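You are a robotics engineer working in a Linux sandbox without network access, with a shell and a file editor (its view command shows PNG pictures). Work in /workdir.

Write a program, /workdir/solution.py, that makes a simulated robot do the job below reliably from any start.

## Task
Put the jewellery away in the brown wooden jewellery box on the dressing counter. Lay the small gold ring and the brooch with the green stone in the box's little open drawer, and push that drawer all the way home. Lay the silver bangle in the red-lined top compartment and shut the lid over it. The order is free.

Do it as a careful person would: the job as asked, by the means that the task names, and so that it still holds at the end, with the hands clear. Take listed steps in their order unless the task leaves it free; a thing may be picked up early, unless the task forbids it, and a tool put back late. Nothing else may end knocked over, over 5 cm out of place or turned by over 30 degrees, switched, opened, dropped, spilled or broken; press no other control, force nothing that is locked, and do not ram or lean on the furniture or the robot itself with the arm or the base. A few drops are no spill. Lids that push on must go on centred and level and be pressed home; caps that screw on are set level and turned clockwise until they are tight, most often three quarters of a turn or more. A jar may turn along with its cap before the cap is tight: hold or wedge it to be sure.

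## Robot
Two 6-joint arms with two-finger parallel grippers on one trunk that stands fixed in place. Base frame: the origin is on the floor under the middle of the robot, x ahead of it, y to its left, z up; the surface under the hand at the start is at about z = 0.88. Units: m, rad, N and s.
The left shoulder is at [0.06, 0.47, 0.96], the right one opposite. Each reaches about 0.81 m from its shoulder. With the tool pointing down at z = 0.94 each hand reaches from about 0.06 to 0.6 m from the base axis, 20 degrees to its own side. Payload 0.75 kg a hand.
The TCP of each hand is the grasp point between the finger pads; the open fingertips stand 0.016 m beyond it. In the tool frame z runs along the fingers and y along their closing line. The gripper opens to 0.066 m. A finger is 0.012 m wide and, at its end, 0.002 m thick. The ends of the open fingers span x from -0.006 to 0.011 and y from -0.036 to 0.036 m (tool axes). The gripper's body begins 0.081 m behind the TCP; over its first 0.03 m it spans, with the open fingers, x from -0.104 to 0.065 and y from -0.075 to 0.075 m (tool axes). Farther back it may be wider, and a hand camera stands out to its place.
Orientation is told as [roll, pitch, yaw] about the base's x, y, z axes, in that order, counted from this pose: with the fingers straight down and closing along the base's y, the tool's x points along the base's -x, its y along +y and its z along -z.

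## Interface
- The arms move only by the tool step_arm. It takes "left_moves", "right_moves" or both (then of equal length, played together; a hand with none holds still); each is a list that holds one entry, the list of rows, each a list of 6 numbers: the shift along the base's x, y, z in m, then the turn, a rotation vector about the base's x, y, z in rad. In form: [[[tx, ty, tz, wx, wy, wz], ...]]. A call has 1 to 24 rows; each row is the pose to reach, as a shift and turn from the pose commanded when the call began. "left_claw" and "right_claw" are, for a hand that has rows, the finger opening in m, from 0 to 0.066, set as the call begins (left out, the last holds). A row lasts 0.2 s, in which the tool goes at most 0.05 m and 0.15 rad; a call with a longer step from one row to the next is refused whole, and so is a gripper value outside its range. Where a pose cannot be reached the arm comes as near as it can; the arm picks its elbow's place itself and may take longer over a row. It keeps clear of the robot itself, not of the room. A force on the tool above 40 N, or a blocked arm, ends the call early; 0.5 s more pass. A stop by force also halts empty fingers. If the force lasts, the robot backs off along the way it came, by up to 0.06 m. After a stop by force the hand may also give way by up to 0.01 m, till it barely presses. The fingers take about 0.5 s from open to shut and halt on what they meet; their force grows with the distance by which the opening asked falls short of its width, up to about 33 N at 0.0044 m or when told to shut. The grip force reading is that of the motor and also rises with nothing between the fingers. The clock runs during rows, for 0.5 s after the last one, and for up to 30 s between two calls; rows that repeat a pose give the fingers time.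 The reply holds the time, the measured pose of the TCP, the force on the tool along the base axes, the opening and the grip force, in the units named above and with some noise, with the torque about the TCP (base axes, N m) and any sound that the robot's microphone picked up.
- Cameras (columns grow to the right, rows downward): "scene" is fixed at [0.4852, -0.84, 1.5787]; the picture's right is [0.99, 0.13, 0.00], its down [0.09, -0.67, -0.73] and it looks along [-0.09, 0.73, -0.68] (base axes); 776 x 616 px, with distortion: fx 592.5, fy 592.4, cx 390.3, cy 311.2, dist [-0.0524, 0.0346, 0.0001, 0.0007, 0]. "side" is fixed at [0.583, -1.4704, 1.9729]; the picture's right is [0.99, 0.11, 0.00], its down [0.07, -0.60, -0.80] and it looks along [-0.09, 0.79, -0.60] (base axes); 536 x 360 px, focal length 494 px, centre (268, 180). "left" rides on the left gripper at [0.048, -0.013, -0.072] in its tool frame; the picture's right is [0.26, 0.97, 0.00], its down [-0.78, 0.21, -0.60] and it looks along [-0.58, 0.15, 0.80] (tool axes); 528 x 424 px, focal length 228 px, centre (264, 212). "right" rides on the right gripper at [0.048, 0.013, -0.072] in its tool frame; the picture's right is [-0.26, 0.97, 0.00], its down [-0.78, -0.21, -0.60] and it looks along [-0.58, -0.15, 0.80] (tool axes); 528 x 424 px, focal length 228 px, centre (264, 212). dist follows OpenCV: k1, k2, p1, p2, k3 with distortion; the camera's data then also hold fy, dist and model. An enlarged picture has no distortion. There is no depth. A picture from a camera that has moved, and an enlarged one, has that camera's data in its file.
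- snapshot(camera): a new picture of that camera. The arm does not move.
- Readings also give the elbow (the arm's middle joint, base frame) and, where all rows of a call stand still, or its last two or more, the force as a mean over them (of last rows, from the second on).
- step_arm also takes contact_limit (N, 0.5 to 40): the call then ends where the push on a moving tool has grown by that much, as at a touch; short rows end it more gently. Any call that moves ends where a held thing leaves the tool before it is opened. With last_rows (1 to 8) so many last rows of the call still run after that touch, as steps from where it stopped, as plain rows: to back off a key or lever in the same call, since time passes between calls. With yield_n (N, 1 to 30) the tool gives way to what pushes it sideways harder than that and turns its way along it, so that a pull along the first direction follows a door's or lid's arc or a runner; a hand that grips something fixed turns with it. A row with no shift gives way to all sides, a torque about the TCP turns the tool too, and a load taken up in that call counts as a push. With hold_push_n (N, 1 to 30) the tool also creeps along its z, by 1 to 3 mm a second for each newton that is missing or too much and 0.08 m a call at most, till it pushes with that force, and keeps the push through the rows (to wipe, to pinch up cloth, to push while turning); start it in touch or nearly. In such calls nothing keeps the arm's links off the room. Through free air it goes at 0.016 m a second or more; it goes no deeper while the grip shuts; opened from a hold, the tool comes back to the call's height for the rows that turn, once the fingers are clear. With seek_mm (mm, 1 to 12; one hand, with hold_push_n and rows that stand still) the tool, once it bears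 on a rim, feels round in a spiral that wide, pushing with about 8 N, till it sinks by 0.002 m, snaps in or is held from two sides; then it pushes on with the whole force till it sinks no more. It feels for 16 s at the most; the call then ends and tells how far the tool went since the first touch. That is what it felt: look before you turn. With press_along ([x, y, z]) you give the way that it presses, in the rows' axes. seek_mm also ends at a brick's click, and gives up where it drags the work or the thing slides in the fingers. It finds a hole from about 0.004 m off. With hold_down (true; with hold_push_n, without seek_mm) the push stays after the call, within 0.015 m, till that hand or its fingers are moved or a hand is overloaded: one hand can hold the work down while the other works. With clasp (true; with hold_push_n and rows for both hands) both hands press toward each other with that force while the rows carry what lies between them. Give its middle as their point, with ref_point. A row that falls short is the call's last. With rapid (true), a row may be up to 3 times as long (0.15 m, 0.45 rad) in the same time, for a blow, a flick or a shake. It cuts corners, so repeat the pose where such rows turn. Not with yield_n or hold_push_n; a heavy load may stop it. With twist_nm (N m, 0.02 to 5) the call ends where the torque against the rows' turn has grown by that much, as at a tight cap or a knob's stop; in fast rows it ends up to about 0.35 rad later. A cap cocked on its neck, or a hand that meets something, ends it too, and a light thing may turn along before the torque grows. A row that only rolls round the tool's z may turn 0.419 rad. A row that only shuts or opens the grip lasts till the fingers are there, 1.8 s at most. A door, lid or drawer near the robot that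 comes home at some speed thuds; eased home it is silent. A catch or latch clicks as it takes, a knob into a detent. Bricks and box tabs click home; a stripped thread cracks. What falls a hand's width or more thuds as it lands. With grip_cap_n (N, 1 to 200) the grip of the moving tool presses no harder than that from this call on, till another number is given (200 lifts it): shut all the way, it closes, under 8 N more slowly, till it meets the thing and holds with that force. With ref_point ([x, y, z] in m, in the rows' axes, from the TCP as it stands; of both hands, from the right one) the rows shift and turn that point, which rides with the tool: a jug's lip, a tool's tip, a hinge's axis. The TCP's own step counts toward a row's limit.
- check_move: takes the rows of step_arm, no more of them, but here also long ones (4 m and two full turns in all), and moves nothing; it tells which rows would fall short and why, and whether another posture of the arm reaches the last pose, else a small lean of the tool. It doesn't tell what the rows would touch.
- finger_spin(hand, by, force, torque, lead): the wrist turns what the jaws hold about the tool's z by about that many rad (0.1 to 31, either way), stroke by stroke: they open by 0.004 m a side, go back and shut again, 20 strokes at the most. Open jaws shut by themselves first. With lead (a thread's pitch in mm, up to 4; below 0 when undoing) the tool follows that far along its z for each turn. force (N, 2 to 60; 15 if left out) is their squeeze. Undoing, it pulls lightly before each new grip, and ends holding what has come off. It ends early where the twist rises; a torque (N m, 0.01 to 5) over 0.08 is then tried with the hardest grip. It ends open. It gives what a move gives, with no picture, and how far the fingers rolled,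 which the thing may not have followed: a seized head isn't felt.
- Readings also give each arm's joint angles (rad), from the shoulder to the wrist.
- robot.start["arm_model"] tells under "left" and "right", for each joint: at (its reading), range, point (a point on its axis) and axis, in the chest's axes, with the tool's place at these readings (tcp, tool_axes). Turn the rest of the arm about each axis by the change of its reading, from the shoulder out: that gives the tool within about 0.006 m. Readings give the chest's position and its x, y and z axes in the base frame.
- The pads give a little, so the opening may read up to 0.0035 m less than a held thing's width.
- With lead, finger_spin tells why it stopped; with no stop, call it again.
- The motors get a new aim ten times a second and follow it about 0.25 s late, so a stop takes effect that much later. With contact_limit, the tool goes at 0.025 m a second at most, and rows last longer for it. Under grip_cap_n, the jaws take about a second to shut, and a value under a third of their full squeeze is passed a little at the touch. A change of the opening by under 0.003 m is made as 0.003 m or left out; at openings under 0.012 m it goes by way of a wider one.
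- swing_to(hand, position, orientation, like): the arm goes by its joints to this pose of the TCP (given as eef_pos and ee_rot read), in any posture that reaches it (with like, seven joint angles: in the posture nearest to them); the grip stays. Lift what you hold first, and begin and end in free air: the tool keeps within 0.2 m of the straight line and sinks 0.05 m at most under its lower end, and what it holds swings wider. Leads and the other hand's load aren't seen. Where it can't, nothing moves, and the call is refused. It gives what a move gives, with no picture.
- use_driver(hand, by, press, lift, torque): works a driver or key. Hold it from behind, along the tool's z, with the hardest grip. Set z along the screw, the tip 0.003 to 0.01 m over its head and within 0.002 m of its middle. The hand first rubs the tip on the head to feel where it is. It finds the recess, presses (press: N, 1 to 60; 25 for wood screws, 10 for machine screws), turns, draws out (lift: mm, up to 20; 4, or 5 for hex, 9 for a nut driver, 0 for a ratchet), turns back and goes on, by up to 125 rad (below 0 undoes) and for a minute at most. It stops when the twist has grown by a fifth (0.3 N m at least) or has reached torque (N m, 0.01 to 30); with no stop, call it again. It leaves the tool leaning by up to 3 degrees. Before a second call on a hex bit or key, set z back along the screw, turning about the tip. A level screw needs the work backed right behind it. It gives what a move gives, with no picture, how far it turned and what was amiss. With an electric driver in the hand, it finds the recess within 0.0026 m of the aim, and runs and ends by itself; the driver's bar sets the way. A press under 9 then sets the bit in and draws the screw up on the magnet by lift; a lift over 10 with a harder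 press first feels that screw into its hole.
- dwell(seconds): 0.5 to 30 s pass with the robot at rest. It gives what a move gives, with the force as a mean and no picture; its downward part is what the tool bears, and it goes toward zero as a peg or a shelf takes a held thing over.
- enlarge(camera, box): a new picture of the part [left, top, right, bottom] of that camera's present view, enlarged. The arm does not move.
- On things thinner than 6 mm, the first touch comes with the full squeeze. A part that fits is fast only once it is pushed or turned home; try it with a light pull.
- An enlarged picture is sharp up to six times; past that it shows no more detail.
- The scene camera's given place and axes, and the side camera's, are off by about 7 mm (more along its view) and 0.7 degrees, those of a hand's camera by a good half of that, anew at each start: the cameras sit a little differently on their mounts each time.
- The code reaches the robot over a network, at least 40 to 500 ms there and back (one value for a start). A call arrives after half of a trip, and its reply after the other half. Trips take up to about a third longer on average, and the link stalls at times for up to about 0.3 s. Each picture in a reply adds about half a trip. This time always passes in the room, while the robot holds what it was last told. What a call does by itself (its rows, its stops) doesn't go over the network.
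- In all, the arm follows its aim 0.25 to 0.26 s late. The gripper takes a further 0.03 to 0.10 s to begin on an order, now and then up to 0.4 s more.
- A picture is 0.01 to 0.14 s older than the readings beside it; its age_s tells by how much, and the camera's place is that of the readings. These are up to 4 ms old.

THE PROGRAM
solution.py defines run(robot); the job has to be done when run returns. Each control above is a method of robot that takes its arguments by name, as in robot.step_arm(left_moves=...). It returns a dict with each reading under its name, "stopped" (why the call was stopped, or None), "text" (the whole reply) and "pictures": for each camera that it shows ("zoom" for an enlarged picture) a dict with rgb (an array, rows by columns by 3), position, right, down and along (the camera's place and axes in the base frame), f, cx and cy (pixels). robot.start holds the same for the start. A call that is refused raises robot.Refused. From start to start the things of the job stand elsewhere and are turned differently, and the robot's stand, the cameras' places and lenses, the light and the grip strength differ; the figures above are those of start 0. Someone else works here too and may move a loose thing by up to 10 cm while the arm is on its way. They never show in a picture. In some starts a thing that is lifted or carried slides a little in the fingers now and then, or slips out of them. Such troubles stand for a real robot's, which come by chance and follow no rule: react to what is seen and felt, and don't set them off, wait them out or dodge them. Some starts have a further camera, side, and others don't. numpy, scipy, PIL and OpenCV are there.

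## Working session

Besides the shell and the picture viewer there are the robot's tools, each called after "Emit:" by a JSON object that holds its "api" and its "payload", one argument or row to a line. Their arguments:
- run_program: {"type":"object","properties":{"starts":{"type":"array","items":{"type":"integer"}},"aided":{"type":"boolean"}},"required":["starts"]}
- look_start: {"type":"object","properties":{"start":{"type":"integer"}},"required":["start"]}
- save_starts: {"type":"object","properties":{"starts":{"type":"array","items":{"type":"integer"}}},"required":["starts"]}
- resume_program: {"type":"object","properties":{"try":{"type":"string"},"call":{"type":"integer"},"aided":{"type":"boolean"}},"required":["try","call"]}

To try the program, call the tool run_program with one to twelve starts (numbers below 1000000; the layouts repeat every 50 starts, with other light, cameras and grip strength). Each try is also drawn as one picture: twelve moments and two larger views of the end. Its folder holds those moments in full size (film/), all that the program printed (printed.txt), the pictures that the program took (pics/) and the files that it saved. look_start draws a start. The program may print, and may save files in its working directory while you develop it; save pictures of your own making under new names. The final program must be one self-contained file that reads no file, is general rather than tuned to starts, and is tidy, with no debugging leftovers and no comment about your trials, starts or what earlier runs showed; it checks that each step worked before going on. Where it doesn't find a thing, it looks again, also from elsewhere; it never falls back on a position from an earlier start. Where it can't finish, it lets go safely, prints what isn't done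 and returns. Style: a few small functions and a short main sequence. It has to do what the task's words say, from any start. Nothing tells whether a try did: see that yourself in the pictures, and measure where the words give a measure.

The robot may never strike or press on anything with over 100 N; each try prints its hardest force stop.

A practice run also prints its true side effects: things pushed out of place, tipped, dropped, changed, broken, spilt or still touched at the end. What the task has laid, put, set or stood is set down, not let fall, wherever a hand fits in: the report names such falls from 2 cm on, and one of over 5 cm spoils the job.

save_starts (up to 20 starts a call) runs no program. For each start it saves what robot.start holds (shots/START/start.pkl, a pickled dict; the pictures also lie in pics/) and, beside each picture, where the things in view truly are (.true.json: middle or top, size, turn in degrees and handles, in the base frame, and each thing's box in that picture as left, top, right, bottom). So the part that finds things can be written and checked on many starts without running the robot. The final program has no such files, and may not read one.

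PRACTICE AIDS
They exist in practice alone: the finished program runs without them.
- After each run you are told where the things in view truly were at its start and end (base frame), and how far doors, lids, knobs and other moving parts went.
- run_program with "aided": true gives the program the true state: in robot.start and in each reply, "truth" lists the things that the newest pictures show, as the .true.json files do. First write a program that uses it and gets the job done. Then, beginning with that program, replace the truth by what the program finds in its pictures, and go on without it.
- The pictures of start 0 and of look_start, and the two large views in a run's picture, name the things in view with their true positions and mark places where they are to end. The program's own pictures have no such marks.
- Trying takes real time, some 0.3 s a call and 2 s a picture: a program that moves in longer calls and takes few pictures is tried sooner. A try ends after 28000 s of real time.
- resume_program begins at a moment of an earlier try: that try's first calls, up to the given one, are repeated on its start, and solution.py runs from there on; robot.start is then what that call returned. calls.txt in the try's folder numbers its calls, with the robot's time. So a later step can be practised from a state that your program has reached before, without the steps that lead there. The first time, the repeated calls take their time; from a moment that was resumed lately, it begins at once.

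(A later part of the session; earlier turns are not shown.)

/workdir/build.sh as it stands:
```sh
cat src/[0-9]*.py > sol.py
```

```bash
cd /workdir; cat tracer.py; cat dev.py; cat pc.py; cat t24.py
```

```text
"""wraps sol's functions to write a trace (dev only)"""
import numpy as np,time,traceback,pickle
def install(sol,r,out):
    np.set_printoptions(precision=1,suppress=True,linewidth=220)
    mm=lambda v:(np.asarray(v)*1e3).round(1)
    def log(*a): print('%3d %5.1f'%(r.n,r.last['clock']),*a,file=out,flush=True)
    def wrap(o,name,after=None,before=None):
        if not hasattr(o,name): return
        f=getattr(o,name)
        def g(*a,**k):
            if before: before(*a,**k)
            try: v=f(*a,**k)
            except sol.Trouble as t:
                if not hasattr(t,'told'): log('TROUBLE in',name,t);t.told=1
                raise
            if after: after(v,*a,**k)
            return v
        setattr(o,name,g)
    def tr(name):
        t=r.truth.get(name);return '' if not t else ('T',mm(t['centre']),'tilt %s'%t.get('tilt'),t.get('now',''))
    def trbox():
        T=r.truth
        if 'jewellery box' not in T: return ''
        return 'T',mm(T['jewellery box']['centre'][:2]),(T['jewellery box']['yaw']-90)%360,T.get('jewellery box drawer',{}).get('now'),T.get('jewellery box lid',{}).get('now')
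    def trl(name):
        T=r.truth
        if name not in T or 'jewellery box' not in T: return ''
        b=T['jewellery box'];return 'T',mm(sol.Box(*b['centre'][:2],np.radians(b['yaw']-90)).local(np.array(T[name]['centre']))),T[name].get('tilt'),T[name].get('yaw')
    def box(b): return mm([b.x,b.y]),'yaw %.1f drawer %.1f lid %.1f'%(np.degrees(b.yaw)%360,b.drawer*1e3,np.degrees(b.lid))
    def ang(R):
        y,p,x=sol.Rotation.from_matrix(R@sol.DOWN).as_euler('ZXY',degrees=True);return '(yaw %.0f roll %.0f pitch %.0f)'%(y,p,x)
    st={'shares':[],'spots':[]}
    def heard(v,a,*x,**k):
        for l in r.last['text'].split('\n'):
            if l.startswith('heard'): log('HEARD',l)
    wrap(sol.Arm,'send',heard)
    wrap(sol.Arm,'move',lambda v,a,path,*x,**k:log('    mv',a.name[0],len(path),'tip',mm(a.pose()[0]),'e',mm(a.pose()[0]-a.pose(path[-1])[0]),'F',np.round(r.last[a.name+'_contact_force']),'bear %.1f bend %.2f'%(a.bearing,a.q[2])))
    wrap(sol.Arm,'grip',lambda v,a,w:w or log('    grip',a.opening,r.last[a.name+'_finger_force']))
    wrap(sol.Arm,'see_box',lambda v,a,*x,**k:log('  see_box',a.name[0],st['shares'],'dtip',mm(a.pose()[0]-st['p']),*box(v),*trbox()),lambda a,*x,**k:st.update(p=a.pose()[0],shares=[]))
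    wrap(sol,'fit_outline',lambda v,*a,**k:st['shares'].append(round(float(v[2]),2)))
    wrap(sol,'fit_box',lambda v,*a,**k:st.setdefault('sv',[]).append(round(float(v[1]),2)))
    wrap(sol.Job,'survey',lambda v,j:log('survey',*box(j.room.box),st.pop('sv'),*trbox()))
    wrap(sol,'spot_piece',lambda v,*a,**k:st['spots'].extend(v))
    top=lambda:[(round(s,2),mm(p).round().astype(int).tolist()) for s,p in sorted(st['spots'],key=lambda x:-x[0])[:2]]
    clear=lambda *a,**k:st.update(spots=[])
    wrap(sol,'candidates',lambda v,view,b,kind,*a:log('  cand',kind.name,[(round(s,2),mm(p).round().astype(int).tolist()) for s,p in v[:2]],*tr(kind.name)[:2]))
    wrap(sol,'sight',lambda v,view,kind,place,*a:log('  sight',kind.name,None if v is None else mm(v-place),top()[:1],*tr(kind.name)),clear)
    wrap(sol.Arm,'learn_height',lambda v,a,pt,d,h:log('  height %.1f -> %.1f'%((pt[2]-h)*1e3,(v[2]-h)*1e3),'moved',mm(v-pt)))
    wrap(sol,'touch_down',lambda v,a,p,*x,**k:log('  touch off',mm(v-p)[2]))
    wrap(sol,'press_home',lambda v,a,p,R,way:log('  pressed',mm((a.pose()[0]-p)@way)))
    wrap(sol,'drawer_by_knob',lambda v,view,b:log('  knob',mm(v),'fit',mm(b.drawer),'cam',mm(b.local(view.p))))
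    wrap(sol,'cheapest',lambda v,c,what:c.min()>2.5 and log('  cost',what,'%.1f'%c.min()))
    wrap(sol,'take',lambda v,a,*x:log('took',mm(a.load.middle),a.opening),lambda a,room,kind,place,middle,R:log('TAKE',a.name,kind.name,mm(place),mm(middle[1]),ang(R)))
    wrap(sol,'choose_laying',lambda v,a,room,*x:log('LAY',a.name,mm(v[0]),'local',mm(room.box.local(v[0])),ang(v[1]),'askew %.0f'%np.degrees(v[2])))
    wrap(sol,'push_drawer',None,lambda a,room,end,spot,F,R:log('DRAWER',a.name,end,mm(spot),ang(F),ang(R)))
    wrap(sol,'hold_down',None,lambda a,room,p,R:log('HOLD',a.name,mm(room.box.local(p)),ang(R)))
    wrap(sol,'lower_lid',None,lambda a,room,across,R:log('LID',a.name,across,ang(R)))
    wrap(sol,'spot_on_edge',lambda v,view,room,kind,around:log('  edge',kind.name,'at',mm(room.box.local(around)[:2]),'cam',mm(room.box.local(view.p)),v and (mm(room.box.local(v[0])),'tilt %.0f facing %.0f'%(np.degrees(np.arccos(v[1][2,2])),np.degrees(np.arctan2(v[1][1,2],v[1][0,2])-room.box.yaw)%360)),*trl(kind.name)))
    wrap(sol,'take_on_edge',lambda v,a,*x:log('took on edge',mm(a.load.middle),a.opening))
    for n in('find_path','lay_in_box','set_on_counter','check_hold'): wrap(sol,n)
    for n in('stow','shut_lid','shut_drawer','find'): wrap(sol.Job,n)
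    def keep(job,*a):
        for o in(job,*job.arms): o.robot=None
        pickle.dump(job,open('ck_%03d.pkl'%r.n,'wb'))
        for o in(job,*job.arms): o.robot=r
    wrap(sol.Job,'attempt',None,keep)
    def save_edge(view,room,kind,around):
        import dataclasses
        b=r.truth.get('jewellery box');t=r.truth.get(kind.name)
        pickle.dump(dict(view=dataclasses.replace(view,layers=view.layers.astype(np.float16),clear=view.clear.astype(np.uint8)),box=room.box,front=room.front,kind=kind.name,around=around,tbox=b,t=t),open('edge_%03d.pkl'%r.n,'wb'))
    wrap(sol,'spot_on_edge',None,save_edge)
"""development harness: logs every call so a run can be replayed offline"""
import pickle,zlib,time,numpy as np
class Logged:
    def __init__(s,robot):
        s._r=robot;s.start=robot.start;s.Refused=robot.Refused;s._k=0;s._f=open('calls.pkl','wb');s.n=0;s.last=robot.start;s.truth={}
        s._put('start',{},robot.start)
    def _put(s,name,kw,o):
        if s._f.tell()>30e6: s._k+=1;s._f=open('calls.pkl%d'%s._k,'wb')
        pickle.dump((name,kw,o),s._f);s._f.flush()
        if isinstance(o,dict):
            if 'clock' in o: s.last=o
            for t in o.get('truth') or []:
                s.truth[t['name']]=t
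                if t['name']=='jewel box': s.truth['jewellery box']=dict(centre=t.get('centre') or t['top'],yaw=t['yaw'])
    def __getattr__(s,name):
        f=getattr(s._r,name)
        def call(**kw):
            try:o=f(**kw)
            except s.Refused as e:
                s._put(name,kw,str(e));raise
            s.n+=1;s._put(name,kw,o);return o
        return call
def calls(run):
    import os
    out=[];k=0
    while os.path.exists(p:=f'/workdir/runs/{run}/calls.pkl{k or ""}'):
        f=open(p,'rb');k+=1
        while True:
            try:out.append(pickle.load(f))
            except EOFError:break
    return out
class End(BaseException):pass
class Replay:
    class Refused(Exception):pass
    def __init__(s,run):
        s.c=calls(run);s.start=s.c[0][2];s.n=0;s.last=s.start;s.truth={t['name']:t for t in s.start.get('truth') or []}
    def __getattr__(s,name):
        def call(**kw):
            s.n+=1
            if s.n>=len(s.c) or s.c[s.n][0]!=name: raise End(f'{s.n} {name}')
            o=s.c[s.n][2]
            if isinstance(o,str): raise s.Refused(o)
            if 'clock' in o: s.last=o
            for t in o.get('truth') or []: s.truth[t['name']]=t
            return o
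        return call
"""pc.py RUN out COLS WIDTH n n n ... : montage of the pictures of these calls"""
import sys,dev,cv2,numpy as np
run,out,cols,w=sys.argv[1],sys.argv[2],int(sys.argv[3]),int(sys.argv[4])
c=[x for x in dev.calls(run) if not isinstance(x[2],str)]
ims=[]
for n in sys.argv[5:]:
    crop=None
    if ':' in n: n,crop=n.split(':');crop=[int(v) for v in crop.split(',')]
    ps=c[int(n)][2].get('pictures') or {}
    for cam,p in ps.items():
        im=p['rgb'][...,::-1]
        if crop: im=im[crop[1]:crop[3],crop[0]:crop[2]]
        im=cv2.resize(im,(w,int(w*424/528)),interpolation=cv2.INTER_CUBIC).copy();cv2.putText(im,f'{n} {cam}',(4,16),0,.5,(0,0,255),1);ims.append(im)
while len(ims)%cols: ims.append(0*ims[0])
cv2.imwrite(out,np.vstack([np.hstack(ims[i:i+cols]) for i in range(0,len(ims),cols)]))
"""offline: the whole plan on true layouts"""
from t11 import *
import pickle
C=[];ch=sol.cheapest
def c2(c,w): C.append(round(float(c.min()),1));return ch(c,w)
sol.cheapest=c2
sol.snags=lambda view,kind,place,ways:np.zeros(len(ways))
LOG=[];TG=[]
def real(P,rad):
    P=P-[*sol.RXY,COUNTER];o=[]
    def sd(a,b): return np.hypot(np.maximum(a,0),np.maximum(b,0))+np.minimum(np.maximum(a,b),0)
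    for x,y,r,h in((-.01,.425,.045,.056),(-.007,-.25,.06,.061),(.015,.16,.024,.022),(-.005,.855,.016,.061),(-.005,-.435,.024,.16)): o.append(sd(norm(P[...,:2]-[x,y])-r,P[...,2]-h))
    o.append(sd(.06-P[...,0],P[...,2]-.115))
    return round(1e3*float((np.min(o,0)-rad).min()))
def at(arm,p,R,w,tag):
    P,rad,_=arm.balls(arm.joints(p,R),w,.005);TG.append((real(P,rad),tag))
def goto(arm,room,q,tag):
    t=time.time()
    try: path=find_path(arm,room,q)
    except Trouble as e:
        print('   PATH',tag,e);arm.reading=q.copy();return ''
    full=np.r_[[arm.q],path];dense=np.array([np.interp(np.linspace(0,len(full)-1,150),range(len(full)),k) for k in full.T]).T
    pts,rad,mar=arm.balls(dense,arm.opening,.007);gap=room.gaps(pts,rad).min(-1);TG.append((real(pts,rad),tag[1]+"~"));gb=(room.box.distance(pts)-rad).min(-1);tip=arm.pose(dense)[0]
    far=(norm(tip-tip[0])>.04)&(norm(tip-tip[-1])>.04)
    LOG.append(dict(tag=tag,arm=arm.name,tip=tip,gap=gap,gb=gb,far=far,load=bool(arm.load),box=room.box.state,front=room.front,t=time.time()-t,q=dense))
    arm.reading=q.copy()
    return ' [gap %d z %d edge %d]'%(1e3*gap[far].min() if far.any() else 99,1e3*(tip[:,2].max()-COUNTER),1e3*(tip[:,0].min()-room.front))
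def look(arm,room,place,s):
    goto(arm.other,room,arm.other.rest,(s,'park')) if not arm.other.parked else 0
    arm.opening=OPEN;box=room.box
    if place is None or norm(box.local(place)[:2]-[.03,0])<.09: q=viewpoint(arm,room,box.world([.05,0,.035]),(.25,.32,.39),box.axes@[.25,0,.97])
    else:
        toward=(arm.base-place)*[.5,.5,0]+UP;q=viewpoint(arm,room,place,(.2,.26,.34),toward/norm(toward))
    C.pop();goto(arm,room,q,(s,'view'))
def stow(s,arms,room,pieces,kind,laid):
    place=pieces.pop(kind);o=kind.name[:2]+':'
    for _ in range(3):
        look(min(arms,key=lambda a:norm(a.base-place)+.15*a.parked),room,place,s)
        arm,middle,R,spot=choose_grip(arms,room,kind,place,None,homes(room.box,kind,laid),list(pieces.values()));tot=C.pop()
        if not arm.other.parked: goto(arm.other,room,arm.other.rest,(s,'park'))
        arm.opening=kind.width+SPARE;p=resting_tip(kind,place,R,middle);goto(arm,room,arm.joints(p+HOVER*UP,R),(s,'take'));at(arm,p,R,arm.opening,'take'+kind.name[:2])
        arm.opening=kind.width;arm.load=Load(kind,middle*[0,1,0]+(place+kind.half*UP-p)@R*[1,0,1],R.T)
        place,R2,askew=choose_laying(arm,room,homes(room.box,kind,laid) if spot is None else spot[None]);c=C.pop()
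        p=resting_tip(kind,place,R2,arm.load.middle,askew);boxed=place[2]>COUNTER+.005;at(arm,p,R2,kind.width+RELEASE,'lay'+kind.name[:2])
        pts,rad,_=arm.balls(arm.joints(p,R2),kind.width+RELEASE,.003);g=(room.box.distance(pts)-rad).min()
        o+=' %s%.0f>%s %.1f/g%d/a%d'%(arm.name[0].upper(),tot,'home' if spot is None else 'lid' if boxed else '(%d,%d)'%tuple(place[:2]*1e3),c,min(g*1e3,99),np.degrees(askew))
        o+=goto(arm,room,arm.joints(p+(HOVER+.02*boxed)*UP,R2),(s,'carry'+kind.name));arm.load=None
        if spot is None: laid[kind]=room.box.local(place);look(arm,room,None,s);return o
    return o+' FAIL'
if __name__=='__main__':
  for s in eval(sys.argv[1]):
    arms,room,pieces=world(s);laid={};o=[];t=time.time()
    try:
        o.append(stow(s,arms,room,pieces,BANGLE,laid))
        a,ac,R=choose_lid_hold(arms,room);o.append('lid %s%.0f'%(a.name[0],C.pop()))
        if not a.other.parked: goto(a.other,room,a.other.rest,(s,'park'))
        a.opening=STRADDLE;goto(a,room,a.joints(astride_lid(room.box,room.box.lid-.13,ac,R)-.045*R[:,2],R),(s,'lid'))
        room.box.lid=0;a.reading=a.joints(astride_lid(room.box,0,ac,R)+HOVER*UP,R);look(a,room,None,s)
        for k in(BROOCH,RING): o.append(stow(s,arms,room,pieces,k,laid))
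        a,strokes,hold=choose_shutting(arms,room);o.append('dr %s%.0f'%(a.name[0],C.pop()))
        if not a.parked: goto(a,room,a.rest,(s,'park'))
        b=a.other;a.opening=b.opening=0;goto(b,room,b.joints(hold[0]+HOVER*UP,hold[1]),(s,'hold'));b.reading=b.joints(*hold)
        for end,spot,F,L in strokes:
            goto(a,room,a.joints(at_drawer(room.box,room.box.drawer+RUN_UP,spot,F)-.05*F[:,2],F),(s,'push'));at(a,at_drawer(room.box,room.box.drawer+RUN_UP,spot,F),F,0,'push0');at(a,at_drawer(room.box,end,spot,L),L,0,'push1');room.box.drawer=end
            a.reading=a.joints(at_drawer(room.box,end+RUN_UP,spot,L)-.05*L[:,2],L)
        b.reading=b.joints(hold[0]+HOVER*UP,hold[1]);goto(b,room,b.rest,(s,'park'));goto(a,room,a.rest,(s,'park'))
    except Trouble as e: o.append(str(e))
    print(s,' | '.join(o),'%ds'%(time.time()-t),'TRUE',sorted(TG)[:2],flush=True);TG.clear()
  pickle.dump(LOG,open(sys.argv[2],'wb'))
```

```bash
cd /workdir; sh build.sh; cp devsol.py solution.py; df -h . | tail -1; du -sh runs
```

```text
/dev/vda        252G  8.0G   74G  10% /
5.4G	runs
```

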